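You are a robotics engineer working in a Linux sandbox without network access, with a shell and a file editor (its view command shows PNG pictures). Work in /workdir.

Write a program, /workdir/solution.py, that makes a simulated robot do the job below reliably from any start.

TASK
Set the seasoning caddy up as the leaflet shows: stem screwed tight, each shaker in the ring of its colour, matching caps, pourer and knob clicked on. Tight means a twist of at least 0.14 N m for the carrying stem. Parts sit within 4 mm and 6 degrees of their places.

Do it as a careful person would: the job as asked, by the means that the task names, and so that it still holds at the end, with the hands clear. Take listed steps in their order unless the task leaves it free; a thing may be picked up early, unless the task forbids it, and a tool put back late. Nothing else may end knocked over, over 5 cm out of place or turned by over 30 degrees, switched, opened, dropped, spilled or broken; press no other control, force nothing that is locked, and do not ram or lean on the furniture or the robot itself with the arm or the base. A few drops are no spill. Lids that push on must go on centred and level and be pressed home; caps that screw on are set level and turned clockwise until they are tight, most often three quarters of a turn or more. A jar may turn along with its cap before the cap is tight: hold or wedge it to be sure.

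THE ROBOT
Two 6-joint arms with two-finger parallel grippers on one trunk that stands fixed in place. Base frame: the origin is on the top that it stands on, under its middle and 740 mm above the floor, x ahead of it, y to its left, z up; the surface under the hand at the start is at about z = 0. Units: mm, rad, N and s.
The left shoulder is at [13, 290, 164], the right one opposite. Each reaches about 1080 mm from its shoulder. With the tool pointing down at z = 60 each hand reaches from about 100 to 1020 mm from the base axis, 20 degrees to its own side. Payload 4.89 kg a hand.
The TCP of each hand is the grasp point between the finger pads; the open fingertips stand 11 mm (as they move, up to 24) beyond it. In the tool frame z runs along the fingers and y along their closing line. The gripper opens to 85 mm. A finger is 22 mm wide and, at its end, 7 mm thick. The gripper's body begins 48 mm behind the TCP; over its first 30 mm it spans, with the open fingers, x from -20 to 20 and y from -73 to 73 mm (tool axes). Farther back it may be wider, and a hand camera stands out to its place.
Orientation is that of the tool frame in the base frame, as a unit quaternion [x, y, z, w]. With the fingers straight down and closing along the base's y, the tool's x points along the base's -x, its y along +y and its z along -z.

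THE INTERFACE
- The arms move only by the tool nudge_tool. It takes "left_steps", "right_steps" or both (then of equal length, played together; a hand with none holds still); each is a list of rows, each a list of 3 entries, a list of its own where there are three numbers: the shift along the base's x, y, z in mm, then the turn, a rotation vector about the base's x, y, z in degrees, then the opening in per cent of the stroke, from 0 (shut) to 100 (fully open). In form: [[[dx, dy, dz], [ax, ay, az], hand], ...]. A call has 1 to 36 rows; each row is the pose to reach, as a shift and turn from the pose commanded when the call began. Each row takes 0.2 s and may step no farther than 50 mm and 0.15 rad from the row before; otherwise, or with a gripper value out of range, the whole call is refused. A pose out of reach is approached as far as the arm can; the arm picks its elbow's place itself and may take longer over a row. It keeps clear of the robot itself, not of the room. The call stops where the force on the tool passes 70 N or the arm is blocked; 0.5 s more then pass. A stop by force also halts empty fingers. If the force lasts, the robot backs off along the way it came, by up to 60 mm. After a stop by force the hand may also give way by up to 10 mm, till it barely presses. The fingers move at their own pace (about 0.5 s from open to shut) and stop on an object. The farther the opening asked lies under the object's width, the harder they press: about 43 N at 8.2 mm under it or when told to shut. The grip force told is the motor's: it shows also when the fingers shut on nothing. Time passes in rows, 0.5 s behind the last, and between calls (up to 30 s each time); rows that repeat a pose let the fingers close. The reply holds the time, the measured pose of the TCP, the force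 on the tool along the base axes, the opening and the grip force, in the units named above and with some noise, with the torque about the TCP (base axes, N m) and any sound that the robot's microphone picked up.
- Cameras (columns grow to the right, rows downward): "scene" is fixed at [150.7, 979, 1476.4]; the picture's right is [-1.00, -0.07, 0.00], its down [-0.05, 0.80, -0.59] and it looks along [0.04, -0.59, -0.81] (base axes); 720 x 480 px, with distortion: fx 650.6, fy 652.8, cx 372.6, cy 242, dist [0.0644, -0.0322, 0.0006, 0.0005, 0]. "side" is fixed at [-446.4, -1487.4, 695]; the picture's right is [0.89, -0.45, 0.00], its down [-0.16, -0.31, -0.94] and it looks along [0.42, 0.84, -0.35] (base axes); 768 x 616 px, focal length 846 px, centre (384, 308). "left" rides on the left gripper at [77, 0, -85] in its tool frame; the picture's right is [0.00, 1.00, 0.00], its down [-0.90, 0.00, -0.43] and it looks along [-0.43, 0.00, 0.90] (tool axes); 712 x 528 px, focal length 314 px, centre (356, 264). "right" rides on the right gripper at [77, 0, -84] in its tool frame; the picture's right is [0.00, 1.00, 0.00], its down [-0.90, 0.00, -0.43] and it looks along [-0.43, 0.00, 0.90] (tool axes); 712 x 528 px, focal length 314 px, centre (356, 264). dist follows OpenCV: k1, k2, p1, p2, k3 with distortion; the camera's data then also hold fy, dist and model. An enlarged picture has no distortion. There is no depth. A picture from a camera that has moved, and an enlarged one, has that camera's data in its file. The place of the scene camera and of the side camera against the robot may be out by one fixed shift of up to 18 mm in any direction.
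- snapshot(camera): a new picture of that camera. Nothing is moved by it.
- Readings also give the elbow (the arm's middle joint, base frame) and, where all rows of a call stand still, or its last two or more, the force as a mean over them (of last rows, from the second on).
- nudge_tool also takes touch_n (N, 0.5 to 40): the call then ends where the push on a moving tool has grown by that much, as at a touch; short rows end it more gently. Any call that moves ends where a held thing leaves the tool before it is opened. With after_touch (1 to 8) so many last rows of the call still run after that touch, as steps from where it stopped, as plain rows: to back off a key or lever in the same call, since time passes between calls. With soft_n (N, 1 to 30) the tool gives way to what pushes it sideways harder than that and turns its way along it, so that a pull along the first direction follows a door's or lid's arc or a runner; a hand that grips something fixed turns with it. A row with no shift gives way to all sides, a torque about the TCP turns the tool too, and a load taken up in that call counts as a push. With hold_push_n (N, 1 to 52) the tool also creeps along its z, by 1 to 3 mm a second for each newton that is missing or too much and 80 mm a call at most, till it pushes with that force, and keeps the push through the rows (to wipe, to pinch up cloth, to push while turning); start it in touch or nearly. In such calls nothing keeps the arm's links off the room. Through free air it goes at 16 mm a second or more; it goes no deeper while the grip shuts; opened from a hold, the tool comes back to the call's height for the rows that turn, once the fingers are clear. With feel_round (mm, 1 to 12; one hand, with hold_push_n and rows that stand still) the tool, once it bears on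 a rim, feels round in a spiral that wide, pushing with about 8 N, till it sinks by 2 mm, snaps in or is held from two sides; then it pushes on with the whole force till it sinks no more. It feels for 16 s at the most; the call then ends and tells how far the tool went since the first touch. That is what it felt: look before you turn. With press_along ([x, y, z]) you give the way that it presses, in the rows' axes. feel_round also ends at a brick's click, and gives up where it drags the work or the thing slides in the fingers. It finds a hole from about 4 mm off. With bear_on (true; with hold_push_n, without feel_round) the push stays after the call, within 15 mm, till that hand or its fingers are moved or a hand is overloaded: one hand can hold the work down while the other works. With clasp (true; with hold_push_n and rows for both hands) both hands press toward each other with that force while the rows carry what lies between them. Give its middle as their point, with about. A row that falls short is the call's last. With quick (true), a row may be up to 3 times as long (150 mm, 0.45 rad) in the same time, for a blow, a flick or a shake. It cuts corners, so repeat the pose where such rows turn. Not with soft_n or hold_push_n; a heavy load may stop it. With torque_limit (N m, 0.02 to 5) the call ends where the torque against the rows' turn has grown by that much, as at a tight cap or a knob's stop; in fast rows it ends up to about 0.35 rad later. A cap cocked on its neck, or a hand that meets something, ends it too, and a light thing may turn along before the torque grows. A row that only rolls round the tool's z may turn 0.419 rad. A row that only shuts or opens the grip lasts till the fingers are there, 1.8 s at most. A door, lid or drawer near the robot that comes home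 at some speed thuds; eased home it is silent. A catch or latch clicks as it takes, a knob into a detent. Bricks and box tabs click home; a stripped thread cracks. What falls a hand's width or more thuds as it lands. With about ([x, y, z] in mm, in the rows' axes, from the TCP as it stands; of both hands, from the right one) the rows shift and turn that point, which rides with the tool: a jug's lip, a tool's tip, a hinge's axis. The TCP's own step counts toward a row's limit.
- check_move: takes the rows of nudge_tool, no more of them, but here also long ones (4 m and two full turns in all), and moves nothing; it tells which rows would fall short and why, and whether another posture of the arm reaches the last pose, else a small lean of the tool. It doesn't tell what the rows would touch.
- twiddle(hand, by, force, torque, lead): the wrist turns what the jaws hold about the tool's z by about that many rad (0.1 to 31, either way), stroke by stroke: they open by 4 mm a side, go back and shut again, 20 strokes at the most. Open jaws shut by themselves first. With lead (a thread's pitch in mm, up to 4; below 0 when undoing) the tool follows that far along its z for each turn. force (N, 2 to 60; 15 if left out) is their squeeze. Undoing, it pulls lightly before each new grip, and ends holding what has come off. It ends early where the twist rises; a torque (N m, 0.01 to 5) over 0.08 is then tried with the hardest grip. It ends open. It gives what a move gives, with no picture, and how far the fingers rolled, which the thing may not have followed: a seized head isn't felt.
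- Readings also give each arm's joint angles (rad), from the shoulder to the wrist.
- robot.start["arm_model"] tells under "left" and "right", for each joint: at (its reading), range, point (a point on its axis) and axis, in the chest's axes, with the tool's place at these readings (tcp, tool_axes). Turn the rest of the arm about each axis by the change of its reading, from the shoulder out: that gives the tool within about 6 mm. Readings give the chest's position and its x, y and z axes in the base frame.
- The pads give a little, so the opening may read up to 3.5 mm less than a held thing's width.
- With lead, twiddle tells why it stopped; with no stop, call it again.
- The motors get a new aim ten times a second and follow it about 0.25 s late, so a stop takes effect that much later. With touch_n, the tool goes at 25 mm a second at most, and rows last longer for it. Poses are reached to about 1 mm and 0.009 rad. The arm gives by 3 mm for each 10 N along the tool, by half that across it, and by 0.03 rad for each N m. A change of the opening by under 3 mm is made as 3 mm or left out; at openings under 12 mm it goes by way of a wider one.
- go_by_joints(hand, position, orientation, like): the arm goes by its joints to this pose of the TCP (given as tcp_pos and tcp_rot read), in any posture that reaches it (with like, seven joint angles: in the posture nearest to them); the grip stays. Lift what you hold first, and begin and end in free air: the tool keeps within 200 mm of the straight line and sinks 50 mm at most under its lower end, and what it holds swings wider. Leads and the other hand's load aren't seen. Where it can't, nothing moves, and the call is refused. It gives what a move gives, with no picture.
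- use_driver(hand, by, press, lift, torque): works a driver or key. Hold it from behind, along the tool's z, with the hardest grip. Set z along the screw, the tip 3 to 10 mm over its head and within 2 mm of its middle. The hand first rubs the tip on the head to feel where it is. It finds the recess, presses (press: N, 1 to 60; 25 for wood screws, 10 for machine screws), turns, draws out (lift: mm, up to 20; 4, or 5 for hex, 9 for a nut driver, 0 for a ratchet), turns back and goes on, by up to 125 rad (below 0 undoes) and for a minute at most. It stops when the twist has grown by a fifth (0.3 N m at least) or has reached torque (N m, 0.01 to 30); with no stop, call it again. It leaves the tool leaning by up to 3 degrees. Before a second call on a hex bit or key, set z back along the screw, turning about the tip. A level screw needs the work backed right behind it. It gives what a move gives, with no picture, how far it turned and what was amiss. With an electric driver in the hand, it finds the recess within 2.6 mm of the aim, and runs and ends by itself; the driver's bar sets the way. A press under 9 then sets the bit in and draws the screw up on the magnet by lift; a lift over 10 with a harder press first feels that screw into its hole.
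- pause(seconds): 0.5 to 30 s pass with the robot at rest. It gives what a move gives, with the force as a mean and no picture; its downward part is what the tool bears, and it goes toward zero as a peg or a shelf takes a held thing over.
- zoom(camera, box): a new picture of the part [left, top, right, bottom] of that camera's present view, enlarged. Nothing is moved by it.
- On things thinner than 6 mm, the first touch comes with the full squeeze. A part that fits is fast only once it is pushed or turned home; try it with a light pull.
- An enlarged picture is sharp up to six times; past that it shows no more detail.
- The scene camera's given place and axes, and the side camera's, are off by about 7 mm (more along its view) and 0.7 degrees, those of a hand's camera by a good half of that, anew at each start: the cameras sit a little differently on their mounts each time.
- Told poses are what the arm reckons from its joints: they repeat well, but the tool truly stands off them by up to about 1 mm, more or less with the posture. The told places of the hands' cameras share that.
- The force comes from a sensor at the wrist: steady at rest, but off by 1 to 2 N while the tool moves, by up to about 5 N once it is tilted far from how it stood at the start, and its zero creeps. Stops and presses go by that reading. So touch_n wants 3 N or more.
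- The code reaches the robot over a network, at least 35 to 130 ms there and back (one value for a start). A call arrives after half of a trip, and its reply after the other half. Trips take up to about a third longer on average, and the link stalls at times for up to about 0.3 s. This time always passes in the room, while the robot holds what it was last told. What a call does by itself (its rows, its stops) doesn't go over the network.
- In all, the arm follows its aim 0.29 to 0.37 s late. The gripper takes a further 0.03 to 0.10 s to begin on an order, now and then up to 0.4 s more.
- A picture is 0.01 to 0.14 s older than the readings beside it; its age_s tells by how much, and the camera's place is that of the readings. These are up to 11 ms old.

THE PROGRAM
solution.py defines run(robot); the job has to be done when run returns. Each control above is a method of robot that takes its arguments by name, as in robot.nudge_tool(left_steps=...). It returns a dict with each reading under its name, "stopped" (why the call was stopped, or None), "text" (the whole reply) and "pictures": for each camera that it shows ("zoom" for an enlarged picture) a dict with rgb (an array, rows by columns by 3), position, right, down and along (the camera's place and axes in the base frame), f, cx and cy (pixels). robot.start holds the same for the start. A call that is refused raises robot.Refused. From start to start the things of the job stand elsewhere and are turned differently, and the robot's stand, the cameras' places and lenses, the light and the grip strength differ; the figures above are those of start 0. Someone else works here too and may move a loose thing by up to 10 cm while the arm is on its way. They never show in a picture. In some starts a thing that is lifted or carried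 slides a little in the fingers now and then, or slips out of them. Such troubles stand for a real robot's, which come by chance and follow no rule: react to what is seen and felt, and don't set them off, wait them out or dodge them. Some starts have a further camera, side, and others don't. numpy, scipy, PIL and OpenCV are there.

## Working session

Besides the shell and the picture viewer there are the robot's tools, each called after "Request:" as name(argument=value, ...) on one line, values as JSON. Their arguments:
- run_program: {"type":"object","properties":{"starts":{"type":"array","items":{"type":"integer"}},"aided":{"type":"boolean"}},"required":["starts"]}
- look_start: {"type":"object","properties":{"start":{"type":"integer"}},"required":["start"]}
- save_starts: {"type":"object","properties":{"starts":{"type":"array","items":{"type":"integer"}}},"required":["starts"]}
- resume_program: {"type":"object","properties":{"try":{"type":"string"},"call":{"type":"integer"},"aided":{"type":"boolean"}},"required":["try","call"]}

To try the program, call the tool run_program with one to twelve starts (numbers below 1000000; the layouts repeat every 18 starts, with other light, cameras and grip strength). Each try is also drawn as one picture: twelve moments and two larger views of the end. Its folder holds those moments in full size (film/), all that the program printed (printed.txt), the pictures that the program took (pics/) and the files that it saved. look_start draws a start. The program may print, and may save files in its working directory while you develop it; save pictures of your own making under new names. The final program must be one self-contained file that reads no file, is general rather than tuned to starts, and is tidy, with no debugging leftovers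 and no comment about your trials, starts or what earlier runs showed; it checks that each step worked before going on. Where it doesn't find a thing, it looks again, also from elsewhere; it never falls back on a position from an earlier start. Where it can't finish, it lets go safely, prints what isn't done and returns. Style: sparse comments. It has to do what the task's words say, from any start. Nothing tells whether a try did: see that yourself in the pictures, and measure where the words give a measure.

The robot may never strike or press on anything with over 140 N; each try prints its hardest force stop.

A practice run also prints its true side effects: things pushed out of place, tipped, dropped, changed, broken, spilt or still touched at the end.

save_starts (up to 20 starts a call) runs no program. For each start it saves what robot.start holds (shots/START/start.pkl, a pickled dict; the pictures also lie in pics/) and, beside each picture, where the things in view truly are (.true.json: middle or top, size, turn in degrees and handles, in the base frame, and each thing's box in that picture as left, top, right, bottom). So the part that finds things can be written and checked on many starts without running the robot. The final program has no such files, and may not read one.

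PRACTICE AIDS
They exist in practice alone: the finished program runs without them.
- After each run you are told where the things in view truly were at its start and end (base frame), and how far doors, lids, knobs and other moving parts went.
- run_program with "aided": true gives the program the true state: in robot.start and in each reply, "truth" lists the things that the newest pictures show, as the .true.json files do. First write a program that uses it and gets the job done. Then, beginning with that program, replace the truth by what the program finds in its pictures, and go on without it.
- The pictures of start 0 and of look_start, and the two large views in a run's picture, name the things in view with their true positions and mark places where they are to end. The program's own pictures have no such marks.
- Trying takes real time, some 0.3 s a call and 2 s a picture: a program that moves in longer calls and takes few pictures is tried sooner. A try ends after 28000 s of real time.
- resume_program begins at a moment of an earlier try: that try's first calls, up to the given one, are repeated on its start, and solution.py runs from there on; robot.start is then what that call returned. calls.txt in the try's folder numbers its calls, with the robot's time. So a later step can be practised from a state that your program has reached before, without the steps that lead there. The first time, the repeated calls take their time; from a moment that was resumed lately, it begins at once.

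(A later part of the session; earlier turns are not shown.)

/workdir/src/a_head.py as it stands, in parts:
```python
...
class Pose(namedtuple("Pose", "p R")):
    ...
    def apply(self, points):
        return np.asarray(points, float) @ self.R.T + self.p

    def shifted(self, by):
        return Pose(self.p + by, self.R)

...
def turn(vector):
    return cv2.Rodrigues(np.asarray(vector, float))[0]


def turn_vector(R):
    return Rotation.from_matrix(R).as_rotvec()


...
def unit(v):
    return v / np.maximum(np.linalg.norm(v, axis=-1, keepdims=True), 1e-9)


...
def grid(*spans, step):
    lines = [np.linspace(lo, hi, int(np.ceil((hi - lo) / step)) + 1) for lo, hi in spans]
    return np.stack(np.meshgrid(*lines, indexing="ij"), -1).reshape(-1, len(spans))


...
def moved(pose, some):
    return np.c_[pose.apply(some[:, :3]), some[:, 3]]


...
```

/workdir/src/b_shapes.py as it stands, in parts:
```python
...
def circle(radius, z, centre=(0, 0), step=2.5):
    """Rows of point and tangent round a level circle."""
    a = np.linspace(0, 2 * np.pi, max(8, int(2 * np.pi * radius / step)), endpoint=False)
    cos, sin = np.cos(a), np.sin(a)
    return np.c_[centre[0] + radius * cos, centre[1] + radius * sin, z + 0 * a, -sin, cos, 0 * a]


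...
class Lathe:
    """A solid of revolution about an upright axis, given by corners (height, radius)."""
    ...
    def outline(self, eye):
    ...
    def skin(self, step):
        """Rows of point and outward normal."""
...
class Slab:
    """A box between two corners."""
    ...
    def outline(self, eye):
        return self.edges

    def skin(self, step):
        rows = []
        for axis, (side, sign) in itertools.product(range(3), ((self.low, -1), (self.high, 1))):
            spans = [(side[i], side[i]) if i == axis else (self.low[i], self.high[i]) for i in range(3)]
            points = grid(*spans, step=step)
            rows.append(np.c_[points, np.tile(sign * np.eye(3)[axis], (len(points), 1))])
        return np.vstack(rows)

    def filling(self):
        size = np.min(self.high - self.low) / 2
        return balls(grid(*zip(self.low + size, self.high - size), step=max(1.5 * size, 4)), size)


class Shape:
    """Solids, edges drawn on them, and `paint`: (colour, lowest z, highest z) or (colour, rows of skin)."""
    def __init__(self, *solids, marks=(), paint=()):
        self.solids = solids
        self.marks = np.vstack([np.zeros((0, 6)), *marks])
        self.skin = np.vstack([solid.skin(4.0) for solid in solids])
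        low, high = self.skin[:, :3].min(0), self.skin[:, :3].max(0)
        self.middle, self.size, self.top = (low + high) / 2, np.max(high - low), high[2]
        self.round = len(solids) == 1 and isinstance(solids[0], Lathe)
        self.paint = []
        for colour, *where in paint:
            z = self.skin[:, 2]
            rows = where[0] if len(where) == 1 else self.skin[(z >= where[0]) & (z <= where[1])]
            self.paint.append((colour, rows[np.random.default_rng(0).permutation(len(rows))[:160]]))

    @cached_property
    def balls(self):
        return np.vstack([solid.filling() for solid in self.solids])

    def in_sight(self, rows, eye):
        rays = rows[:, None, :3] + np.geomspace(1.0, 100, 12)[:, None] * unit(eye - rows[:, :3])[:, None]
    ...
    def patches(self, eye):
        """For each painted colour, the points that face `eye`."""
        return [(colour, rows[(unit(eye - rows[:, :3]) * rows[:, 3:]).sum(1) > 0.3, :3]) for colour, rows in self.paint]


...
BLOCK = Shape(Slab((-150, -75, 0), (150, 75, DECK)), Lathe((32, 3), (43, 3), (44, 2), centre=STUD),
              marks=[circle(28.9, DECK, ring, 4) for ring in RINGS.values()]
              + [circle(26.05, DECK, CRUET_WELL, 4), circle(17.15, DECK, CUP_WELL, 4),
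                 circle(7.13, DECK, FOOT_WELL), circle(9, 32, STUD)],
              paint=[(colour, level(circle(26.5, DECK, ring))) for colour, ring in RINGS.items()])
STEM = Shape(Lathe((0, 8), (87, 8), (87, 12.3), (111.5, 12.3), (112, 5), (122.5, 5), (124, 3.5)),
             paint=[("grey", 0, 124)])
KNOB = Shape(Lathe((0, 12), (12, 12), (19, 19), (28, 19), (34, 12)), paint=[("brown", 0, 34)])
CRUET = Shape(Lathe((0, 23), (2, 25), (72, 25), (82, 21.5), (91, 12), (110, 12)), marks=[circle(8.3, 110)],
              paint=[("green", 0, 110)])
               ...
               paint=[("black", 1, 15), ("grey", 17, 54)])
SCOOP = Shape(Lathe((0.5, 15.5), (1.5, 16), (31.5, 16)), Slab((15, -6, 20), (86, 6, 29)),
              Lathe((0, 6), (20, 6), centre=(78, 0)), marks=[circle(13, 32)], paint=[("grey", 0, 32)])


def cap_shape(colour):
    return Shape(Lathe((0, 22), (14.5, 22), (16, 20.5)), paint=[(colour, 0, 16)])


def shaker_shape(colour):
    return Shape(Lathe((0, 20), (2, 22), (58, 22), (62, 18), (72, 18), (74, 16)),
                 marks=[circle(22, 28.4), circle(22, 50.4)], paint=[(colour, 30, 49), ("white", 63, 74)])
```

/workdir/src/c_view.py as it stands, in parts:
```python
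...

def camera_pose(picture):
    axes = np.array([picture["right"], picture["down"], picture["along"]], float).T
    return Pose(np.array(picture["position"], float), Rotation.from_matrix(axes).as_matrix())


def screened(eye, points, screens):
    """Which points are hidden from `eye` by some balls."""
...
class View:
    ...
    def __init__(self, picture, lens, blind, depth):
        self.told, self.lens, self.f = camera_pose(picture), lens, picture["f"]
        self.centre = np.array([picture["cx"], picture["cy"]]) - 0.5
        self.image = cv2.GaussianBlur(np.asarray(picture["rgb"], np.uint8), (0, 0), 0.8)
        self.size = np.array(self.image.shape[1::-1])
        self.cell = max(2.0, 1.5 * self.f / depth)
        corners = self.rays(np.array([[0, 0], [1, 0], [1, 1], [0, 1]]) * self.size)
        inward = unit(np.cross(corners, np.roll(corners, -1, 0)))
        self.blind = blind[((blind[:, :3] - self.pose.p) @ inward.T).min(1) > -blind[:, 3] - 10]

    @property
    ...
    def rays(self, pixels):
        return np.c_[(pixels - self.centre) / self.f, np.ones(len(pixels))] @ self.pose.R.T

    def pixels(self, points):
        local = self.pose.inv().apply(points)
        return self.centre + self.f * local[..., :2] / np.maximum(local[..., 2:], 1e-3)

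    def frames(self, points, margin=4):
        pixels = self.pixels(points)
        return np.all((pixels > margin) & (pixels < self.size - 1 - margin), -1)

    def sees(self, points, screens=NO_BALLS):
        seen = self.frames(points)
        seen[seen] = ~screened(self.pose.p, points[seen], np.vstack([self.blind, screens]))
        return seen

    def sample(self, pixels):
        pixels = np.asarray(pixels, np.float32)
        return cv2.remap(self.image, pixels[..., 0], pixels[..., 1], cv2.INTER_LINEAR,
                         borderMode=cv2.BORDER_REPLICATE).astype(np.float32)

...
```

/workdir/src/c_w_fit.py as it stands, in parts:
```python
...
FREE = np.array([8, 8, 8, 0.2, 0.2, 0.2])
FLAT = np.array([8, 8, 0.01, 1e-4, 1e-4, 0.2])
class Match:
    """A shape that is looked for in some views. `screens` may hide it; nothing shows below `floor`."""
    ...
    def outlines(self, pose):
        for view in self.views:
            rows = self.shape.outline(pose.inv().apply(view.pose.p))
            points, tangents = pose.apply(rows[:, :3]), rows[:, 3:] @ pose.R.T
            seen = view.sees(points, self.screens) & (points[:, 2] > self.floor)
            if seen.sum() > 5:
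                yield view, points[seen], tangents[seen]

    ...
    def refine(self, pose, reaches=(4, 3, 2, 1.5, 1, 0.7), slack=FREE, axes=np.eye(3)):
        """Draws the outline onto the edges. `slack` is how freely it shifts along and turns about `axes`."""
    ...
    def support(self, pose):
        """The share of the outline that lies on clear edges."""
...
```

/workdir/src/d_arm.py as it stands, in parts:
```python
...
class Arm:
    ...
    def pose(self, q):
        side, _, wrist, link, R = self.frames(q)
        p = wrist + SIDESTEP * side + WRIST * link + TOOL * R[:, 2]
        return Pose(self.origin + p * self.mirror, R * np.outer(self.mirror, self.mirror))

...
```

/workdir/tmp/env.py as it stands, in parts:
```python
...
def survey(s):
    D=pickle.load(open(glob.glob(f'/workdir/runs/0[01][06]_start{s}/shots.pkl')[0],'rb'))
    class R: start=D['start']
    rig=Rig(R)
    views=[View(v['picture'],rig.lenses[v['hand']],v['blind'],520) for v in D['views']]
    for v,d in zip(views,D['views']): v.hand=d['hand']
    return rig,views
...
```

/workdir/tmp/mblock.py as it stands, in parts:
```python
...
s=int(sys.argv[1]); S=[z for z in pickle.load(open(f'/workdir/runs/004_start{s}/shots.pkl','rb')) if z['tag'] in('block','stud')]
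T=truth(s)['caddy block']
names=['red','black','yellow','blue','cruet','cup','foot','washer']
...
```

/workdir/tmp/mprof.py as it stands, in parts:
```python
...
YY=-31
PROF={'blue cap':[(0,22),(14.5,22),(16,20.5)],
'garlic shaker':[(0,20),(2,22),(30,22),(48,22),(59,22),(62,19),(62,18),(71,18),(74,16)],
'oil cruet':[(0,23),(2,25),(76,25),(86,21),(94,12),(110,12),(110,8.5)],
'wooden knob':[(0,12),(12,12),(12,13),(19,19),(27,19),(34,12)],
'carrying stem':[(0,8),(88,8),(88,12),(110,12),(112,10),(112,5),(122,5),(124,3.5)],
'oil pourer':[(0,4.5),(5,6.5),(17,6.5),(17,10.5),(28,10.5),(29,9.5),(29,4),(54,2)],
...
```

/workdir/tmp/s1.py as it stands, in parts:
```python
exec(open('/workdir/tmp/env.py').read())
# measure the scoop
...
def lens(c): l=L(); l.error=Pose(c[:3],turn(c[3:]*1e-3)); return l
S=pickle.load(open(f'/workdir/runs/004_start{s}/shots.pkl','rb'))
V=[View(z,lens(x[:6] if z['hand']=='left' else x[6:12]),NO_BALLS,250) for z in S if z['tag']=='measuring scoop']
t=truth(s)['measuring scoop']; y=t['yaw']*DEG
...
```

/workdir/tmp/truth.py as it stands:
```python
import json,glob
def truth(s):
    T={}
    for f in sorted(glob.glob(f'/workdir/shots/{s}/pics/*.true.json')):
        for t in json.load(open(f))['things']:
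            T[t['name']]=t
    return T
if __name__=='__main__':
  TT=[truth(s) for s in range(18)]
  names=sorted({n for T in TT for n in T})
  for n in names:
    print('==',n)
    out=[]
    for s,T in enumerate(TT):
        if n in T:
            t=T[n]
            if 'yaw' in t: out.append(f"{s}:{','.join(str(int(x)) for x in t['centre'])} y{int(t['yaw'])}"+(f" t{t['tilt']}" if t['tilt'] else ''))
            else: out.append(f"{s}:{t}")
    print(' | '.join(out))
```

View /workdir/tmp/a.png

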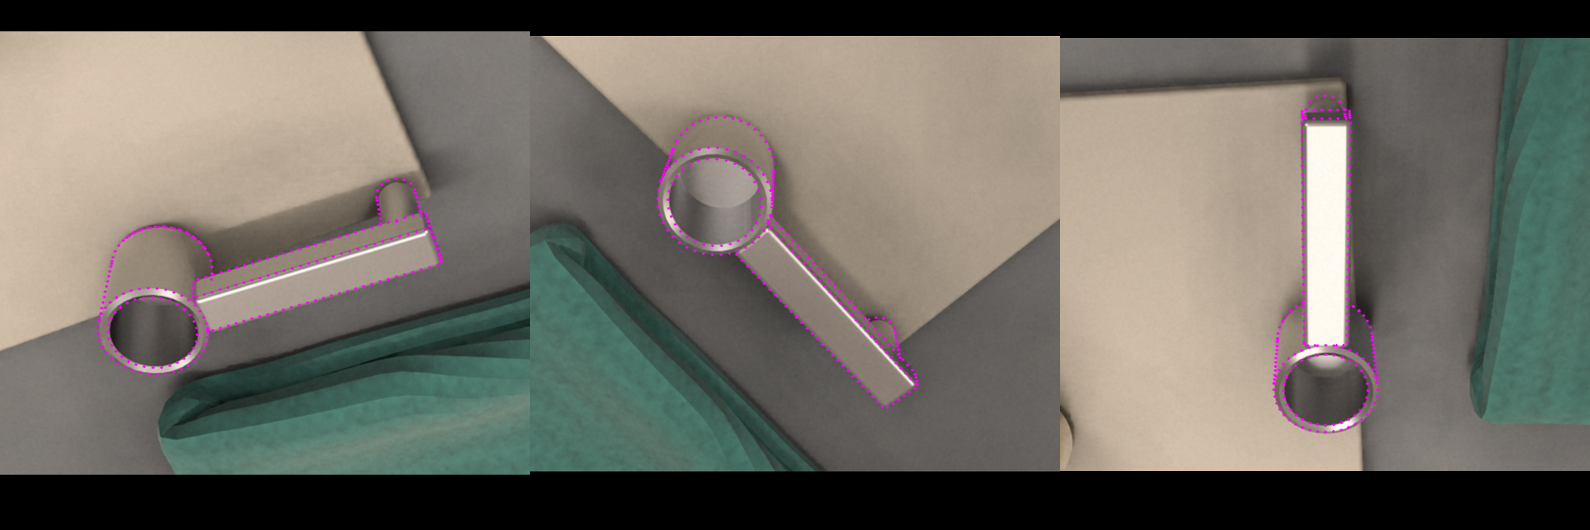

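```bash
cd /workdir; sed -i 's/Slab((15, -6, 20), (86, 6, 29))/Slab((15, -5.9, 22.3), (85.8, 5.9, 31.5))/; s/Lathe((0, 6), (20, 6), centre=(78, 0))/Lathe((0.5, 5.5), (22, 5.5), centre=(78, 0))/' src/b_shapes.py
cat > tmp/s2.py <<'E'
exec(open('/workdir/tmp/env.py').read())
SH={'red cap':cap_shape('red'),'black cap':cap_shape('black'),'yellow cap':cap_shape('yellow'),'blue cap':cap_shape('blue'),
'paprika shaker':shaker_shape('red'),'pepper shaker':shaker_shape('black'),'garlic shaker':shaker_shape('yellow'),'salt shaker':shaker_shape('blue'),
'oil cruet':CRUET,'wooden knob':KNOB,'carrying stem':STEM,'caddy block':BLOCK,'measuring scoop':SCOOP}
data={}
for s in range(18,36):
    rig,V=survey(s); T=truth(s%18)
    for h in HANDS:
        px=np.concatenate([v.image[::8,::8].reshape(-1,3) for v in V if v.hand==h]).astype(float)+1
        c=np.median(px/px.mean(1,keepdims=True),0); rig.lenses[h].gain=1/c
    print(s,rig.lenses['left'].gain,rig.lenses['right'].gain)
    for n,sh in SH.items():
        t=T[n]
        if t['tilt']>3: continue
        P=at(t['centre'],t['yaw']*DEG)@at(-sh.middle)
        for v in V:
            if not v.sees(P.apply(sh.middle)[None])[0]: continue
            m=Match(sh,[v]); Q=m.refine(P,(9,7,5,4,3,2,1),FLAT*[1,1,1,1,1,.1])
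            if m.support(Q)<.45: continue
            ref=np.median(v.image[::8,::8].mean(2))
            for col,pts in sh.patches(Q.inv().apply(v.pose.p)):
                pts=Q.apply(pts); pts=pts[v.sees(pts)]
                if len(pts)<5: continue
                c=v.sample(v.pixels(pts)[None])[0]*v.lens.gain
                data.setdefault(n+':'+col,[]).append(np.r_[np.median(c,0),ref])
    for v in V:
        for n,p in(('table',[[150,0,0],[480,0,0],[200,560,0]]),):
            p=np.array(p,float); p=p[v.sees(p)]
            for q in p: data.setdefault(n,[]).append(np.r_[v.sample(v.pixels(q)[None,None])[0,0]*v.lens.gain,np.median(v.image[::8,::8].mean(2))])
for k,d in sorted(data.items(),key=lambda kv:kv[0].split(':')[-1]):
    d=np.array(d); hsv=cv2.cvtColor(d[None,:,:3].astype(np.float32),cv2.COLOR_RGB2HSV)[0]
    h=hsv[:,0]; h=np.where(h>300,h-360,h); pc=lambda x:np.percentile(x,[3,15,50,85,97])
    print(f'{k:26s}{len(d):4d} H',pc(h).round(0),'S',pc(hsv[:,1]),'V',pc(hsv[:,2]).round(0),'rel',pc(hsv[:,2]/d[:,3]))
E
time python tmp/s2.py
```

```text
18 [0.98 0.99 1.03] [0.95 1.   1.05]
19 [0.99 0.98 1.02] [0.99 0.98 1.02]
20 [1.04 0.98 0.98] [0.99 0.98 1.03]
21 [1.03 1.01 0.95] [1.   1.01 0.99]
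22 [1.04 0.99 0.96] [0.99 1.   1.01]
23 [1.03 1.   0.97] [0.99 1.   1.  ]
24 [1.03 0.99 0.98] [0.99 0.99 1.02]
25 [1.03 0.99 0.98] [1.03 0.99 0.99]
26 [0.99 0.98 1.03] [0.93 1.01 1.08]
27 [1.02 0.98 0.99] [0.98 0.99 1.03]
28 [1.03 0.99 0.98] [1.03 1.   0.98]
29 [1.07 0.99 0.95] [0.99 0.99 1.01]
30 [1.03 0.99 0.98] [0.99 0.98 1.03]
31 [0.98 0.97 1.05] [0.97 0.98 1.05]
32 [0.99 1.   1.01] [0.99 1.01 0.99]
33 [1.01 1.   0.99] [0.97 1.   1.04]
34 [1.06 1.   0.94] [0.99 1.01 1.  ]
35 [0.99 0.99 1.02] [1.04 0.98 0.98]
pepper shaker:black         26 H [ 7. 27. 34. 42. 47.] S [0.03 0.05 0.1  0.14 0.18] V [34. 39. 58. 75. 77.] rel [0.25 0.29 0.39 0.57 0.66]
caddy block:black           82 H [-29.  -0.  17. 196. 268.] S [0.02 0.03 0.05 0.07 0.08] V [ 75.  84. 108. 127. 148.] rel [0.54 0.63 0.76 0.9  1.03]
black cap:black             60 H [-52. -30.  20. 257. 274.] S [0.01 0.02 0.03 0.05 0.07] V [ 41.  52.  75. 114. 138.] rel [0.31 0.38 0.54 0.85 0.94]
blue cap:blue               73 H [219. 219. 221. 223. 223.] S [0.35 0.4  0.46 0.58 0.67] V [169. 183. 223. 247. 256.] rel [1.2  1.35 1.58 1.73 1.83]
salt shaker:blue            22 H [220. 221. 224. 228. 235.] S [0.16 0.28 0.48 0.59 0.63] V [ 96. 102. 113. 130. 139.] rel [0.72 0.74 0.8  0.85 0.93]
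caddy block:blue            84 H [221. 221. 222. 223. 224.] S [0.36 0.42 0.48 0.55 0.59] V [167. 177. 201. 221. 235.] rel [1.25 1.32 1.46 1.55 1.62]
wooden knob:brown           50 H [22. 23. 24. 25. 28.] S [0.38 0.42 0.47 0.48 0.5 ] V [ 92. 102. 120. 146. 160.] rel [0.71 0.76 0.86 0.97 1.09]
oil cruet:green             38 H [62. 66. 69. 71. 76.] S [0.32 0.36 0.45 0.49 0.51] V [ 93. 106. 125. 150. 168.] rel [0.71 0.77 0.94 1.11 1.18]
carrying stem:grey          41 H [-27.  17.  35. 228. 264.] S [0.01 0.01 0.02 0.11 0.12] V [113. 134. 173. 213. 232.] rel [0.84 0.89 1.22 1.42 1.73]
measuring scoop:grey        25 H [-12.  12.  26.  36.  83.] S [0.02 0.03 0.05 0.08 0.11] V [100. 113. 150. 191. 230.] rel [0.76 0.87 1.13 1.29 1.41]
red cap:red                 54 H [-0. -0.  1.  2.  2.] S [0.45 0.51 0.57 0.75 0.77] V [176. 197. 222. 243. 249.] rel [1.41 1.46 1.56 1.71 1.84]
paprika shaker:red          24 H [3. 3. 4. 5. 6.] S [0.47 0.52 0.64 0.75 0.77] V [112. 121. 133. 153. 164.] rel [0.88 0.91 0.94 1.01 1.12]
caddy block:red             72 H [1. 1. 2. 3. 4.] S [0.44 0.48 0.58 0.67 0.7 ] V [182. 200. 225. 247. 259.] rel [1.36 1.51 1.6  1.69 1.8 ]
table                      180 H [ 22.  52. 214. 230. 275.] S [0.   0.01 0.04 0.09 0.21] V [110. 123. 140. 171. 239.] rel [0.76 0.9  1.01 1.19 1.74]
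paprika shaker:white        70 H [  6.  17.  35. 245. 273.] S [0.01 0.02 0.04 0.07 0.09] V [208. 216. 244. 260. 265.] rel [1.52 1.59 1.71 1.84 1.95]
pepper shaker:white         42 H [ -9.   9.  31. 184. 267.] S [0.01 0.02 0.04 0.07 0.09] V [194. 214. 236. 257. 261.] rel [1.5  1.6  1.75 1.89 2.02]
garlic shaker:white         67 H [  4.  11.  28. 219. 267.] S [0.01 0.02 0.04 0.07 0.09] V [209. 225. 248. 260. 264.] rel [1.55 1.59 1.75 1.89 2.04]
salt shaker:white           42 H [  7.  21.  31. 144. 277.] S [0.01 0.02 0.05 0.07 0.09] V [202. 214. 242. 258. 261.] rel [1.49 1.56 1.68 1.77 1.87]
yellow cap:yellow           47 H [48. 49. 55. 61. 64.] S [0.3  0.36 0.53 0.76 0.81] V [216. 229. 246. 256. 257.] rel [1.54 1.58 1.72 1.83 1.95]
garlic shaker:yellow        15 H [44. 44. 46. 48. 49.] S [0.7  0.72 0.79 0.81 0.83] V [125. 133. 165. 187. 196.] rel [0.95 0.96 1.1  1.17 1.23]
caddy block:yellow          70 H [47. 48. 53. 58. 61.] S [0.32 0.39 0.55 0.64 0.71] V [215. 228. 248. 256. 265.] rel [1.56 1.66 1.77 1.88 2.02]
real	0m15.302s
user	0m14.903s
sys	0m0.464s
```

```bash
cd /workdir; python - <<'E'
s=open('src/b_shapes.py').read()
s=s.replace('''            self.paint.append((colour, rows[np.random.default_rng(0).permutation(len(rows))[:160]]))
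''','''            self.paint.append((colour, rows[np.random.default_rng(0).permutation(len(rows))[:160]]))
        painted = np.vstack([rows[:, :3] for _, rows in self.paint])
        self.anchor, self.spread = painted.mean(0), np.sqrt(painted.var(0).sum())
        self.grain = 1.5 if self.size < 200 else 4.0
        if self.round:
            self.anchor[:2] = 0
''')
s=s.replace('"grey"','"metal"')
s=s.replace('''

def cap_shape''','''LEAFLET = Shape(Slab((-210, 0, 0), (210, 297, 2)), paint=[("white", 1.5, 2)])
BOARD = Shape(Slab((-120, -120, 0), (120, 120, 8)), paint=[("white", 7.5, 8)])
PEG_BOARD = Shape(Slab((-125, -120, 0), (125, 120, 8)), Lathe((8, 2.5), (18, 2.5), centre=(-80, 70)),
                  Lathe((8, 4.5), (18, 4.5), centre=(0, 70)), Lathe((8, 10), (26, 10), centre=(80, 70)),
                  marks=[circle(6.5, 26, (80, 70))], paint=[("white", 7.5, 8)])


def cap_shape''')
s=s.replace("size = np.min(self.high - self.low) / 2\n        return balls(grid(*zip(self.low + size, self.high - size), step=max(1.5 * size, 4)), size)",
"size = max(np.min(self.high - self.low) / 2, np.max(self.high - self.low) / 40)\n        inset = np.minimum(size, (self.high - self.low) / 2)\n        return balls(grid(*zip(self.low + inset, self.high - inset), step=1.4 * size), size)")
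open('src/b_shapes.py','w').write(s)

s=open('src/c_view.py').read()
s=s.replace('''def camera_pose''','''HUES = {"red": (2, 13), "brown": (24, 10), "yellow": (52, 14), "green": (70, 13), "blue": (222, 16)}
COLOURS = [*HUES, "black", "white", "metal"]
BINS = 8


def ramp(value, zero, one):
    return np.clip((value - zero) / (one - zero), 0, 1)


def colour_shares(rgb, table, grain):
    """How far each pixel is of each of COLOURS; `table` is the table's brightness."""
    hue, saturation, value = cv2.split(cv2.cvtColor(rgb, cv2.COLOR_RGB2HSV))
    vivid = ramp(saturation, 0.15, 0.33) * ramp(value / table, 0.15, 0.35)
    shares = [vivid * np.exp(-(((hue - middle + 180) % 360 - 180) / width) ** 4) for middle, width in HUES.values()]
    plain = 1 - ramp(saturation * value / np.maximum(value, table), 0.15, 0.3)
    round_about = cv2.medianBlur(np.minimum(value, 255).astype(np.uint8), int(20 / grain) * 2 + 1)
    glint = cv2.dilate(ramp(np.abs(value / (round_about + 1.0) - 1), 0.04, 0.25), np.ones((5, 5)))
    return shares + [plain * ramp(value / table, 1.15, 0.55), plain * ramp(value / table, 0.9, 1.4), plain * glint]


def edge_shares(rgb):
    """How clearly an edge of each of BINS directions passes near each pixel."""
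    dx, dy = (cv2.Sobel(rgb, cv2.CV_32F, *order, scale=1 / 8) for order in ((1, 0), (0, 1)))
    xx, yy, xy = ((a * b).sum(2) for a, b in ((dx, dx), (dy, dy), (dx, dy)))
    near = cv2.getStructuringElement(cv2.MORPH_ELLIPSE, (5, 5))
    shares = []
    for a in np.arange(BINS) * 2 * np.pi / BINS:
        aligned = np.maximum((yy - xx) * float(np.cos(a)) - 2 * xy * float(np.sin(a)), 0) / (xx + yy + 16)
        shares.append(cv2.GaussianBlur(cv2.dilate(aligned ** 2, near), (0, 0), 1.5))
    return np.maximum(shares - 0.6 * np.roll(shares, BINS // 2, 0), 0)


def camera_pose''')
s=s.replace('''        self.cell = max(2.0, 1.5 * self.f / depth)
        corners = self.rays(np.array([[0, 0], [1, 0], [1, 1], [0, 1]]) * self.size)
        inward = unit(np.cross(corners, np.roll(corners, -1, 0)))
        self.blind = blind[((blind[:, :3] - self.pose.p) @ inward.T).min(1) > -blind[:, 3] - 10]
''','''        self.depth, self.blind, self.cache = depth, self.within(blind), {}
        self.open = np.ones(self.size[::-1] // 6, np.uint8)
        self.hide(blind)
''')
s=s.replace('''    def frames(self''','''    def within(self, some):
        corners = self.rays(np.array([[0, 0], [1, 0], [1, 1], [0, 1]]) * self.size)
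        inward = unit(np.cross(corners, np.roll(corners, -1, 0)))
        return some[((some[:, :3] - self.pose.p) @ inward.T).min(1) > -some[:, 3] - 10]

    def hide(self, some):
        """Leaves what lies behind these balls out of all later searches."""
        rows, columns = np.nonzero(self.open)
        pixels = (np.c_[columns, rows] + 0.5) * self.size / self.open.shape[::-1]
        for batch in np.array_split(self.within(some), len(some) // 200 + 1):
            gone = screened(self.pose.p, self.pose.p + 1e4 * self.rays(pixels), batch)
            self.open[rows[gone], columns[gone]] = 0
        for maps in self.cache.values():
            maps *= self.mask(maps.shape[:0:-1])

    def mask(self, size):
        return np.pad(cv2.resize(self.open, size, interpolation=cv2.INTER_NEAREST_EXACT)[1:-1, 1:-1], 1)

    def maps(self, grain):
        """Edge and colour shares as 1 to 255 in cells `grain` mm wide; 0 where nothing can be seen."""
        if grain not in self.cache:
            size = np.round(self.size / max(2.0, grain * self.f / self.depth)).astype(int)
            fine = cv2.resize(self.image, 2 * size, interpolation=cv2.INTER_AREA) * self.lens.gain
            coarse, mask = cv2.resize(fine, size, interpolation=cv2.INTER_AREA), self.mask(size)
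            table = np.percentile(coarse.max(2)[mask >= mask.max()], 30) + 1
            shares = [cv2.resize(share, size, interpolation=cv2.INTER_AREA) for share in edge_shares(fine)]
            shares += [cv2.blur(share, (3, 3)) for share in colour_shares(coarse, table, grain)]
            self.cache[grain] = (1 + 254 * np.clip(shares, 0, 1)).astype(np.uint8) * mask
        return self.cache[grain]

    def lookup(self, grain, channels, points, shifts):
        """The maps' values at each point under each shift."""
        maps = self.maps(grain)
        scale = maps.shape[:0:-1] / self.size
        K = np.c_[np.diag(self.f * scale), (self.centre + 0.5) * scale]
        K = np.vstack([K, Z]) @ self.pose.R.T
        u, v, w = (K @ shifts.T).astype(np.float32)[..., None] + (K @ (points - self.pose.p).T).astype(np.float32)[:, None]
        w = np.maximum(w, 1e-3)
        u, v = (np.clip(c / w, 0, n - 1).astype(np.int32) for c, n in ((u, maps.shape[2]), (v, maps.shape[1])))
        return maps.take((np.int32(channels) * maps.shape[1] + v) * maps.shape[2] + u)

    def frames(self''')
s=s.replace("np.vstack([self.blind, screens])","np.vstack([self.blind, self.within(screens)])")
open('src/c_view.py','w').write(s)

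s=open('src/c_w_fit.py').read()
s=s.rstrip()+'''

    def colouring(self, pose):
        """How well the least fitting colour agrees."""
        shares = {colour: [[0.4] * 3] for colour, _ in self.shape.paint}
        for view in self.views:
            for colour, points in self.shape.patches(pose.inv().apply(view.pose.p)):
                points = pose.apply(points)
                points = points[view.sees(points, self.screens) & (points[:, 2] > self.floor)]
                values = view.lookup(1.5, BINS + COLOURS.index(colour), points, np.zeros((1, 3)))
                shares[colour].append(values[values > 0] / 255)
        return min(np.concatenate(values).mean() for values in shares.values())

    def quality(self, pose):
        return self.support(pose) * (0.2 + 0.8 * ramp(self.colouring(pose), 0.05, 0.4))

    def sweep(self, views, pose, shifts):
        """Rough scores of a pose under each of many shifts."""
        sums, counts = np.zeros((2, 1 + len(self.shape.paint), len(shifts)))
        site = pose.shifted(shifts.mean(0))
        for view in views:
            eye = site.inv().apply(view.pose.p)
            rows = self.shape.outline(eye)
            rows = rows[site.apply(rows[:, :3])[:, 2] > self.floor]
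            rows = rows[(np.arange(60) * 0.618 % 1 * len(rows)).astype(int)]
            du, dv = (view.pixels(site.apply(rows[:, :3] + rows[:, 3:])) - view.pixels(site.apply(rows[:, :3]))).T
            groups = [(np.round(np.arctan2(dv, du) / np.pi * BINS) % BINS, rows[:, :3])]
            groups += [(BINS + COLOURS.index(colour), points[:10]) for colour, points in self.shape.patches(eye)]
            for i, (channels, points) in enumerate(groups):
                values = view.lookup(self.shape.grain, channels, pose.apply(points), shifts)
                sums[i] += values.sum(1) / 255
                counts[i] += np.count_nonzero(values, 1)
        return sums[0] / (counts[0] + 25) * (0.4 + ((sums[1:] + 0.6) / (counts[1:] + 2)).mean(0))

    def best(self, trials, slack=FREE, axes=np.eye(3), keep=5):
        """The best fit and its quality, from trials: lists of (pose, shifts) that lie close together."""
        rough = []
        for trial in trials:
            pose, shifts = trial[0]
            site = pose.apply(self.shape.middle) + shifts.mean(0)
            views = [view for view in self.views if len(view.within(balls(site, self.shape.size / 3)))]
            scored = []
            for pose, shifts in trial:
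                scores = self.sweep(views, pose, shifts)
                scored.append((scores.max(), pose.shifted(shifts[scores.argmax()]), views))
            rough += sorted(scored, key=lambda entry: -entry[0])[:max(3, keep // len(trials))]
        fits = [(0.0, None)]
        for _, pose, views in sorted(rough, key=lambda entry: -entry[0])[:keep]:
            near = Match(self.shape, views, self.screens, self.floor)
            pose = near.refine(pose, np.geomspace(2.5 * self.shape.grain, 0.8, 7), slack, axes)
            fits.append((near.quality(pose), pose))
        return max(fits, key=lambda fit: fit[0])

    def sites(self, height, ground, count):
        """The places on the table where the shape's colours are thickest."""
        places = grid(*TABLE, step=6)
        size = len(np.unique(places[:, 0])), -1
        points = np.c_[places, ground(places) + height]
        score = 1.0
        for colour, _ in self.shape.paint:
            values = np.array([view.lookup(1.5, BINS + COLOURS.index(colour), points, np.zeros((1, 3)))[0]
                               for view in self.views])
            total, seen = (cv2.GaussianBlur(a.sum(0).reshape(size) * 1.0, (0, 0), self.shape.spread / 12)
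                           for a in (values / 255, values > 0))
            score = score * total / (seen + 0.5)
        peaks = np.flatnonzero(score == cv2.dilate(score, np.ones((7, 7))))
        return places[peaks[np.argsort(-score.ravel()[peaks])[:count]]]

    def resting(self, tilt, ground, sites=6, yaws=(-np.pi, np.pi)):
        """Trials of the shape as it rests at `tilt` in any heading, round some sites or a number of them."""
        shape, step = self.shape, 2 * self.shape.grain
        R = turn(X * tilt)
        rest = Pose(-R @ shape.anchor * [1, 1, 0] - (shape.skin[:, :3] @ R[2]).min() * Z, R)
        count = 1 if shape.round and abs(np.sin(tilt)) < 0.01 else int(np.ptp(yaws) * shape.size / 4 / step) + 1
        poses = [at(yaw=yaw) @ rest for yaw in np.linspace(*yaws, count, endpoint=False)]
        if np.isscalar(sites):
            sites = self.sites(rest.apply(shape.anchor)[2], ground, sites)
        radius = 8 + 0.8 * shape.spread
        disc = grid((-radius, radius), (-radius, radius), step=step)
        disc = disc[np.hypot(*disc.T) <= radius]
        return [[(pose, shifts) for pose in poses]
                for shifts in (np.c_[site + disc, ground(site + disc)] for site in sites)]


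'''
s=s.replace("FREE =","TABLE = (-60, 740), (-720, 720)\nFREE =")
open('src/c_w_fit.py','w').write(s)
E
cat > tmp/s3.py <<'E'
exec(open('/workdir/tmp/env.py').read())
flat=lambda p: np.zeros(len(p))
for s in range(18,36):
    rig,V=survey(s); T=truth(s%18); t0=time.time()
    for h in HANDS:
        px=np.concatenate([v.image[::8,::8].reshape(-1,3) for v in V if v.hand==h]).astype(np.float32)+1
        rig.lenses[h].gain=1/np.median(px/px.mean(1,keepdims=True),0)
    for v in V: v.maps(1.5); v.maps(4.0)
    t1=time.time()
    m=Match(BLOCK,V); tr=m.resting(0,flat,2); q,P=m.best(tr,FLAT,keep=3)
    t=T['caddy block']; yaw=np.degrees(np.arctan2(P.R[1,0],P.R[0,0]))
    print(s,'%.2f'%q,P.p[:2]-t['centre'][:2],'%.1f'%((yaw-t['yaw']+180)%360-180),'site',tr[0][0][1].mean(0)[:2]-P.apply(BLOCK.anchor)[:2],'%.1f %.1f'%(t1-t0,time.time()-t1))
E
time python tmp/s3.py
```

```text
18 0.24 [-0.17 -0.41] 0.4 site [ 293.87 -103.84] 3.0 2.9
19 0.15 [1.38 1.59] -2.4 site [286.64 -90.15] 2.2 1.8
20 0.04 [314.83  40.59] 53.5 site [ -68.18 -199.88] 2.6 2.0
21 0.05 [272.28  15.02] -0.1 site [ -39.   -205.89] 2.3 1.8
22 0.23 [ 1.8  -0.99] 0.4 site [ 324.16 -133.17] 2.2 1.8
23 0.04 [299.96 -27.82] 1.8 site [ -36.93 -168.38] 2.5 1.9
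24 0.35 [-2.06 -0.77] -0.4 site [360.23 -81.13] 2.6 1.9
25 0.04 [332.52   3.57] -5.3 site [ -72.51 -172.89] 2.4 1.9
26 0.04 [324.09  31.55] 131.7 site [-30.84  37.42] 2.0 1.9
27 0.37 [-3.89 -3.  ] 0.2 site [ 386.79 -112.08] 2.5 1.9
28 0.18 [3.64 2.28] -0.1 site [226.2  -18.67] 2.7 2.2
29 0.41 [-2.33  0.32] 0.2 site [ 285.57 -105.92] 2.5 2.2
30 0.04 [307.45  25.84] -166.5 site [-39.53  28.36] 2.5 1.9
31 0.04 [278.85 -42.16] 2.9 site [ -45.1  -165.99] 2.5 2.1
32 0.27 [-2.5   1.48] -0.2 site [376.9  -20.76] 2.6 1.9
33 0.04 [336.85  80.13] 2.8 site [ -55.59 -176.65] 2.2 1.5
34 0.04 [297.19 -43.98] 0.3 site [ -48.45 -157.13] 2.5 1.5
35 0.04 [294.8  30.9] 175.9 site [-31.21  38.99] 2.7 2.1
real	1m22.318s
user	1m18.524s
sys	0m4.048s
```

```bash
cd /workdir; python - <<'E'
s=open('src/c_w_fit.py').read()
s=s.rstrip()+'''

    def around(self, pose, spans, turns=(0 * Z,), axes=np.eye(3)):
        """A trial near a known pose: shifted by up to `spans` along `axes`, and turned by each of `turns`."""
        shifts = grid(*((-span, span) for span in spans), step=2 * self.shape.grain) @ axes.T
        middle = pose.apply(self.shape.middle)
        return [[(Pose(middle + R @ (pose.p - middle), R @ pose.R), shifts) for R in (turn(axes @ t) for t in turns)]]


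def calibrate(lens, views, block):
    """Finds the error of a camera's mount from its views of the block. Gives the block's pose and the views that agree."""
    sightings = []
    for view in views:
        match = Match(BLOCK, [view])
        _, pose = match.best(match.around(block, (24, 24, 0), np.outer([-3, 0, 3], Z * DEG)), FLAT, keep=2)
        pose = match.refine(pose or block, (4, 3, 2, 1.5, 1, 0.7))
        if match.support(pose) > 0.55:
            points = next(match.outlines(pose))[1][::6]
            sightings.append((view, pose.inv().apply(points), view.pixels(points)))

    def apply(x):
        lens.error = Pose(x[:3], turn(x[3:6] / 300))
        return Pose(block.p + [x[6], x[7], 0], turn(Z * x[8] / 100) @ block.R)

    def misses(x):
        pose = apply(x)
        return [(view.pixels(pose.apply(points)) - pixels).ravel() * view.depth / view.f
                for view, points, pixels in sightings]

    fit = least_squares(lambda x: np.concatenate(misses(x) + [0.1 * x]), np.zeros(9), loss="soft_l1", f_scale=0.5)
    return apply(fit.x), [view for (view, *_), miss in zip(sightings, misses(fit.x)) if np.abs(miss).mean() < 0.6]


'''
open('src/c_w_fit.py','w').write(s)
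E
cat > tmp/s3.py <<'E'
exec(open('/workdir/tmp/env.py').read())
flat=lambda p: np.zeros(len(p))
yawof=lambda P: np.degrees(np.arctan2(P.R[1,0],P.R[0,0]))
out={}
for s in map(int,sys.argv[1:]):
    rig,V=survey(s); T=truth(s%18); t0=time.time()
    for h in HANDS:
        px=np.concatenate([v.image[::8,::8].reshape(-1,3) for v in V if v.hand==h]).astype(np.float32)+1
        rig.lenses[h].gain=1/np.median(px/px.mean(1,keepdims=True),0)
    for v in V: v.maps(1.5); v.maps(4.0)
    t1=time.time()
    m=Match(LEAFLET,V); tr=m.resting(60*DEG,flat,2,(-115*DEG,-65*DEG)); q,L=m.best(tr,FLAT,keep=3)
    t=T['caddy leaflet']
    print(s,'leaflet %.2f'%q,L.apply([0,96.5*2,0])[:2]-t['centre'][:2],'%.1f'%(yawof(L)-t['yaw']),'site',tr[0][0][1].mean(0)[:2]-L.apply(LEAFLET.anchor)[:2],'%.1f'%(time.time()-t1),end=' | ')
    for v in V: v.hide(moved(L,LEAFLET.balls))
    t1=time.time()
    m=Match(BLOCK,V); tr=m.resting(0,flat,3); q,P=m.best(tr,FLAT,keep=3)
    t=T['caddy block']
    print('block %.2f'%q,P.p[:2]-t['centre'][:2],'%.1f'%((yawof(P)-t['yaw']+180)%360-180),'site',[int(np.linalg.norm(a[0][1].mean(0)[:2]-P.apply(BLOCK.anchor)[:2])) for a in tr],'%.1f'%(time.time()-t1))
E
(python tmp/s3.py $(seq 18 26) > tmp/o1 & python tmp/s3.py $(seq 27 35) > tmp/o2; wait); cat tmp/o1 tmp/o2
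```

```text
18 leaflet 0.21 [-295.49 -352.11] -0.8 site [ 36.85 667.4 ] 0.6 | block 0.24 [-0.17 -0.41] 0.4 site [311, 22, 307] 3.0
19 leaflet 0.17 [-310.32 -292.65] -1.5 site [  8.73 564.06] 0.7 | block 0.14 [1.38 1.59] -2.4 site [300, 21, 297] 2.2
20 leaflet 0.19 [-280.99 -300.92] 4.9 site [ 33.49 615.02] 0.7 | block 0.28 [-0.83  1.83] 0.6 site [222, 233, 15] 3.8
21 leaflet 0.23 [-134.28    1.25] -1.2 site [ -93.43 -231.15] 0.6 | block 0.13 [ 0.12 -0.26] 0.3 site [22, 461, 582] 3.2
22 leaflet 0.17 [-309.7  -397.23] -3.8 site [ 23.7 687.5] 0.7 | block 0.23 [ 1.8  -0.99] 0.4 site [350, 27, 340] 3.1
23 leaflet 0.38 [243.47 -52.91] -1.7 site [-513.17  385.73] 0.3 | block 0.10 [1.99 2.29] 0.0 site [325, 252, 28] 3.1
24 leaflet 0.17 [-303.5   -98.87] 6.5 site [35.2 71.2] 0.9 | block 0.45 [-2.05 -0.83] -0.5 site [369, 21, 385] 3.5
25 leaflet 0.29 [38.66 -8.79] 1.2 site [129.59 -13.52] 0.4 | block 0.19 [-0.56 -6.6 ] -0.2 site [25, 316, 542] 4.0
26 leaflet 0.22 [-301.33 -446.42] 0.1 site [ 26.79 686.64] 0.7 | block 0.32 [-0.05  0.04] -0.4 site [351, 378, 27] 2.1
27 leaflet 0.17 [-356.55  269.97] -12.1 site [75.99 21.92] 0.8 | block 0.25 [-0.54 -4.63] -0.2 site [398, 11, 394] 3.2
28 leaflet 0.19 [-317.64 -405.59] -3.0 site [ 22.14 669.76] 0.7 | block 0.18 [3.64 2.28] -0.1 site [226, 12, 279] 3.5
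29 leaflet 0.14 [-345.3   176.04] 1.4 site [ 114.73 -481.72] 0.7 | block 0.04 [333.31  96.27] -15.9 site [214, 38, 47] 3.4
30 leaflet 0.13 [-318.93  180.54] -9.6 site [68.33 78.74] 0.7 | block 0.17 [ 7.3  -2.98] -0.2 site [266, 256, 23] 3.1
31 leaflet 0.14 [-259.9   285.11] 2.7 site [19.23 51.92] 0.7 | block 0.04 [278.85 -42.16] 2.9 site [172, 38, 511] 2.7
32 leaflet 0.14 [-312.69  186.41] 10.7 site [45.02 84.62] 0.5 | block 0.20 [2.93 1.11] 0.8 site [371, 17, 424] 2.7
33 leaflet 0.16 [-332.03  162.69] 0.4 site [ 60.26 101.12] 0.7 | block 0.04 [336.48  80.02] 2.5 site [185, 37, 46] 2.4
34 leaflet 0.65 [99.48  4.09] -0.5 site [-342.94 -209.18] 0.3 | block 0.37 [ 1.   -1.04] -0.9 site [321, 264, 24] 3.0
35 leaflet 0.15 [-306.02 -157.  ] 2.5 site [28.43 58.36] 0.7 | block 0.04 [294.8  30.9] 175.9 site [49, 399, 225] 2.7
```

```bash
cd /workdir; sed -i 's/m.resting(60\*DEG,flat,2,/m.resting(60*DEG,flat,np.array([[620,-160],[620,0],[620,160]]),/' tmp/s3.py; (python tmp/s3.py $(seq 18 26) > tmp/o1 & python tmp/s3.py $(seq 27 35) > tmp/o2; wait); cat tmp/o1 tmp/o2
```

```text
18 leaflet 0.61 [ 0.57 11.13] -0.1 site [ 20.59 -71.49] 0.4 | block 0.24 [-0.17 -0.41] 0.4 site [22, 336, 542] 2.4
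19 leaflet 0.57 [7.09 7.81] 0.4 site [  -5.38 -105.39] 0.4 | block 0.15 [1.38 1.59] -2.4 site [21, 576, 409] 2.5
20 leaflet 0.55 [ 2.54 -0.82] -0.6 site [  37.32 -129.94] 0.3 | block 0.28 [-0.83  1.83] 0.6 site [15, 521, 354] 2.4
21 leaflet 0.49 [ 0.24 -0.34] 0.7 site [  15.69 -172.6 ] 0.4 | block 0.13 [ 0.12 -0.26] 0.3 site [22, 461, 582] 2.5
22 leaflet 0.72 [6.86 1.13] 0.3 site [   3.9 -168.8] 0.3 | block 0.23 [ 1.8  -0.99] 0.4 site [27, 579, 746] 2.0
23 leaflet 0.61 [ 6.34 -1.32] 0.5 site [ 51.06 -76.75] 0.3 | block 0.10 [1.99 2.29] 0.0 site [28, 591, 401] 1.8
24 leaflet 0.61 [ 8.22 -0.72] 0.5 site [  -0.52 -123.85] 0.3 | block 0.35 [-2.06 -0.77] -0.4 site [23, 356, 498] 2.1
25 leaflet 0.59 [4.82 6.03] 0.3 site [ 55.59 -68.79] 0.4 | block 0.19 [-0.56 -6.6 ] -0.2 site [25, 542, 363] 2.0
26 leaflet 0.56 [4.44 0.26] -0.3 site [  13.08 -208.26] 0.4 | block 0.32 [-0.05  0.04] -0.4 site [27, 334, 576] 1.8
27 leaflet 0.53 [ 5.9  11.58] 0.3 site [  -3.77 -155.24] 0.4 | block 0.37 [-3.89 -3.  ] 0.2 site [19, 553, 352] 2.2
28 leaflet 0.68 [6.43 2.64] 0.0 site [ -10.89 -100.95] 0.4 | block 0.18 [3.64 2.28] -0.1 site [12, 456, 397] 2.6
29 leaflet 0.64 [2.44 1.96] -0.1 site [  59.31 -156.47] 0.3 | block 0.41 [-2.33  0.32] 0.2 site [23, 595, 433] 1.9
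30 leaflet 0.55 [8.82 3.84] -0.3 site [ 17.84 -91.81] 0.4 | block 0.14 [ 7.3  -2.98] -0.2 site [23, 328, 564] 2.1
31 leaflet 0.50 [12.23  8.31] 0.6 site [ 27.74 -78.34] 0.3 | block 0.22 [ 0.21 -0.17] 0.4 site [22, 547, 601] 2.3
32 leaflet 0.51 [ 8.76 -1.88] 0.2 site [   6.38 -144.56] 0.3 | block 0.27 [-2.5   1.48] -0.2 site [18, 287, 528] 2.0
33 leaflet 0.51 [4.63 6.81] 0.2 site [  21.54 -113.08] 0.3 | block 0.20 [0.75 2.1 ] -0.1 site [24, 586, 396] 1.7
34 leaflet 0.51 [ 4.75 -3.83] -0.5 site [ 25.81 -19.25] 0.3 | block 0.37 [ 1.   -1.04] -0.9 site [24, 560, 154] 2.3
35 leaflet 0.65 [ 7.06 -1.88] 0.0 site [   7.89 -198.09] 0.4 | block 0.24 [1.51 2.31] 0.2 site [525, 17, 385] 2.8
```

```bash
cd /workdir; cat > tmp/s4.py <<'E'
exec(open('/workdir/tmp/env.py').read())
flat=lambda p: np.zeros(len(p))
yawof=lambda P: np.degrees(np.arctan2(P.R[1,0],P.R[0,0]))
for s in map(int,sys.argv[1:]):
    rig,V=survey(s); T=truth(s%18); t0=time.time()
    for h in HANDS:
        px=np.concatenate([v.image[::8,::8].reshape(-1,3) for v in V if v.hand==h]).astype(np.float32)+1
        rig.lenses[h].gain=1/np.median(px/px.mean(1,keepdims=True),0)
    m=Match(LEAFLET,V); q,L=m.best(m.resting(60*DEG,flat,np.array([[620,-160],[620,0],[620,160]]),(-115*DEG,-65*DEG)),FLAT,keep=3)
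    for v in V: v.hide(moved(L,LEAFLET.balls))
    m=Match(BLOCK,V); q,P=m.best(m.resting(0,flat,2),FLAT,keep=3)
    t=T['caddy block']; o=f'{s}'
    pts=P.apply(BLOCK.marks[:,:3]); t1=time.time()
    for h in HANDS:
        vs=[v for v in V if v.hand==h and v.sees(pts).mean()>.35]
        B,good=calibrate(rig.lenses[h],vs,P); e=rig.lenses[h].error
        o+=f' | {len(good)}/{len(vs)} {B.p[:2]-t["centre"][:2]} {e.p} {np.degrees(turn_vector(e.R))}'
    m=Match(BLOCK,V); P=m.refine(B,slack=FLAT); print(o,'q %.2f'%m.quality(P),'%.1f'%(time.time()-t1))
    m=Match(LEAFLET,V); L=m.refine(L,(8,6,4,3,2,1),slack=FLAT)
    pickle.dump(dict(lens={h:(tuple(rig.lenses[h].error),rig.lenses[h].gain) for h in HANDS},block=tuple(P),leaflet=tuple(L)),open(f'/workdir/tmp/cal_{s}.pkl','wb'))
E
(python tmp/s4.py $(seq 18 26) > tmp/o1 & python tmp/s4.py $(seq 27 35) > tmp/o2; wait); cat tmp/o1 tmp/o2
```

```text
18 | 2/2 [ 0.12 -1.03] [ 1.68 -0.06 -5.94] [0.3  0.19 0.23] | 4/4 [-0.29  1.17] [-0.07  2.78 -5.29] [ 0.04 -0.14  0.4 ] q 0.57 0.8
19 | 2/2 [ 0.11 -0.7 ] [ 0.21 -1.7  -6.52] [ 0.11 -0.03  0.09] | 3/3 [0.06 0.97] [ 0.4  -4.28 -0.13] [0.26 0.1  0.12] q 0.70 0.8
20 | 4/4 [-0.84 -1.26] [ 0.19  0.36 -3.69] [-0.4  -0.13 -0.26] | 3/3 [-3.87  0.21] [-2.31  0.76 -1.06] [-0.09  0.64 -0.41] q 0.45 0.9
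21 | 4/4 [0.46 1.02] [ 2.67  2.56 -7.61] [-0.    0.56 -0.08] | 2/2 [-0.24  1.54] [-2.99  3.54  0.91] [-0.09  0.06  0.38] q 0.77 0.8
22 | 3/3 [ 0.29 -0.43] [3.51 0.48 2.5 ] [ 0.19 -0.63 -0.  ] | 2/2 [-0.08  1.34] [-0.12  0.81  0.01] [-0.21  0.2   0.3 ] q 0.60 0.7
23 | 3/3 [-0.27 -0.3 ] [6.03 1.88 7.33] [ 0.04  0.41 -0.03] | 3/3 [-0.02 -0.89] [ 4.03 -2.36  2.56] [ 0.12  0.16 -0.09] q 0.84 0.9
24 | 3/3 [0.76 0.18] [-0.16 -3.01  5.87] [ 0.05  0.31 -0.14] | 3/3 [-1.99 -0.62] [ 1.47  2.26 -0.71] [ 0.16 -0.23 -0.17] q 0.45 0.8
25 | 3/3 [ 2.62 -1.03] [-0.41  1.98 -5.48] [ 0.29 -0.61 -0.69] | 3/3 [-1.57 -0.26] [1.52 2.63 3.37] [-0.12 -0.03  0.41] q 0.45 0.9
26 | 3/3 [ 0.75 -0.37] [-0.36  1.64  2.51] [-0.04  0.09 -0.45] | 2/2 [-0.42 -0.74] [ 0.62 -0.88  1.52] [-0.12 -0.09 -0.04] q 0.68 0.8
27 | 3/3 [-1.4  -0.51] [ 0.11 -2.34  0.44] [ 0.11 -0.23  0.04] | 3/3 [-1.09 -1.5 ] [  1.06   3.09 -11.38] [0.14 0.11 0.17] q 0.76 0.9
28 | 2/2 [ 2.62 -0.16] [-0.69  0.69 -3.61] [-0.42  0.3   0.01] | 4/4 [ 1.09 -0.62] [-4.68  0.52 -3.7 ] [ 0.26 -0.    0.07] q 0.64 0.8
29 | 3/3 [-0.02 -1.7 ] [ 1.62 -0.72  0.65] [-0.54 -0.21 -0.5 ] | 3/3 [-0.73  0.11] [ 0.55 -0.92  2.05] [-0.03 -0.23  0.32] q 0.64 0.8
30 | 2/2 [ 2.94 -0.42] [  0.5   -4.34 -12.8 ] [ 0.2   0.4  -0.26] | 3/3 [-0.66 -0.29] [ 3.04  0.43 -4.87] [ 0.49  0.19 -0.77] q 0.50 0.8
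31 | 3/3 [ 1.59 -0.  ] [ 3.45 -2.92 -5.47] [ 0.26 -0.2   0.04] | 2/2 [ 0.27 -1.02] [-1.97 -0.48  1.39] [0.05 0.34 0.25] q 0.60 0.8
32 | 2/2 [-0.55  0.3 ] [ 0.35 -1.13 -2.08] [ 0.12 -0.03  0.32] | 3/3 [ 2.15 -0.8 ] [ 0.16 -1.56 -3.68] [-0.23  0.58  0.46] q 0.54 0.7
33 | 3/3 [0.66 0.38] [-3.32 -1.28 -3.32] [-0.09  0.29 -0.07] | 3/3 [-0.29  2.04] [ 0.71 -1.63  5.6 ] [-0.43  0.18 -0.32] q 0.61 0.9
34 | 2/2 [ 1.9 -0.3] [ 2.89  0.37 -1.35] [-0.02  0.14  0.33] | 3/3 [-1.63 -1.68] [0.33 0.58 0.28] [ 0.07  0.29 -0.89] q 0.52 0.7
35 | 3/3 [-0.43  1.  ] [0.82 0.49 3.29] [ 0.36 -0.27 -0.1 ] | 2/2 [ 0.3  -0.36] [2.61 1.87 1.4 ] [0.03 0.01 0.22] q 0.71 0.9
```

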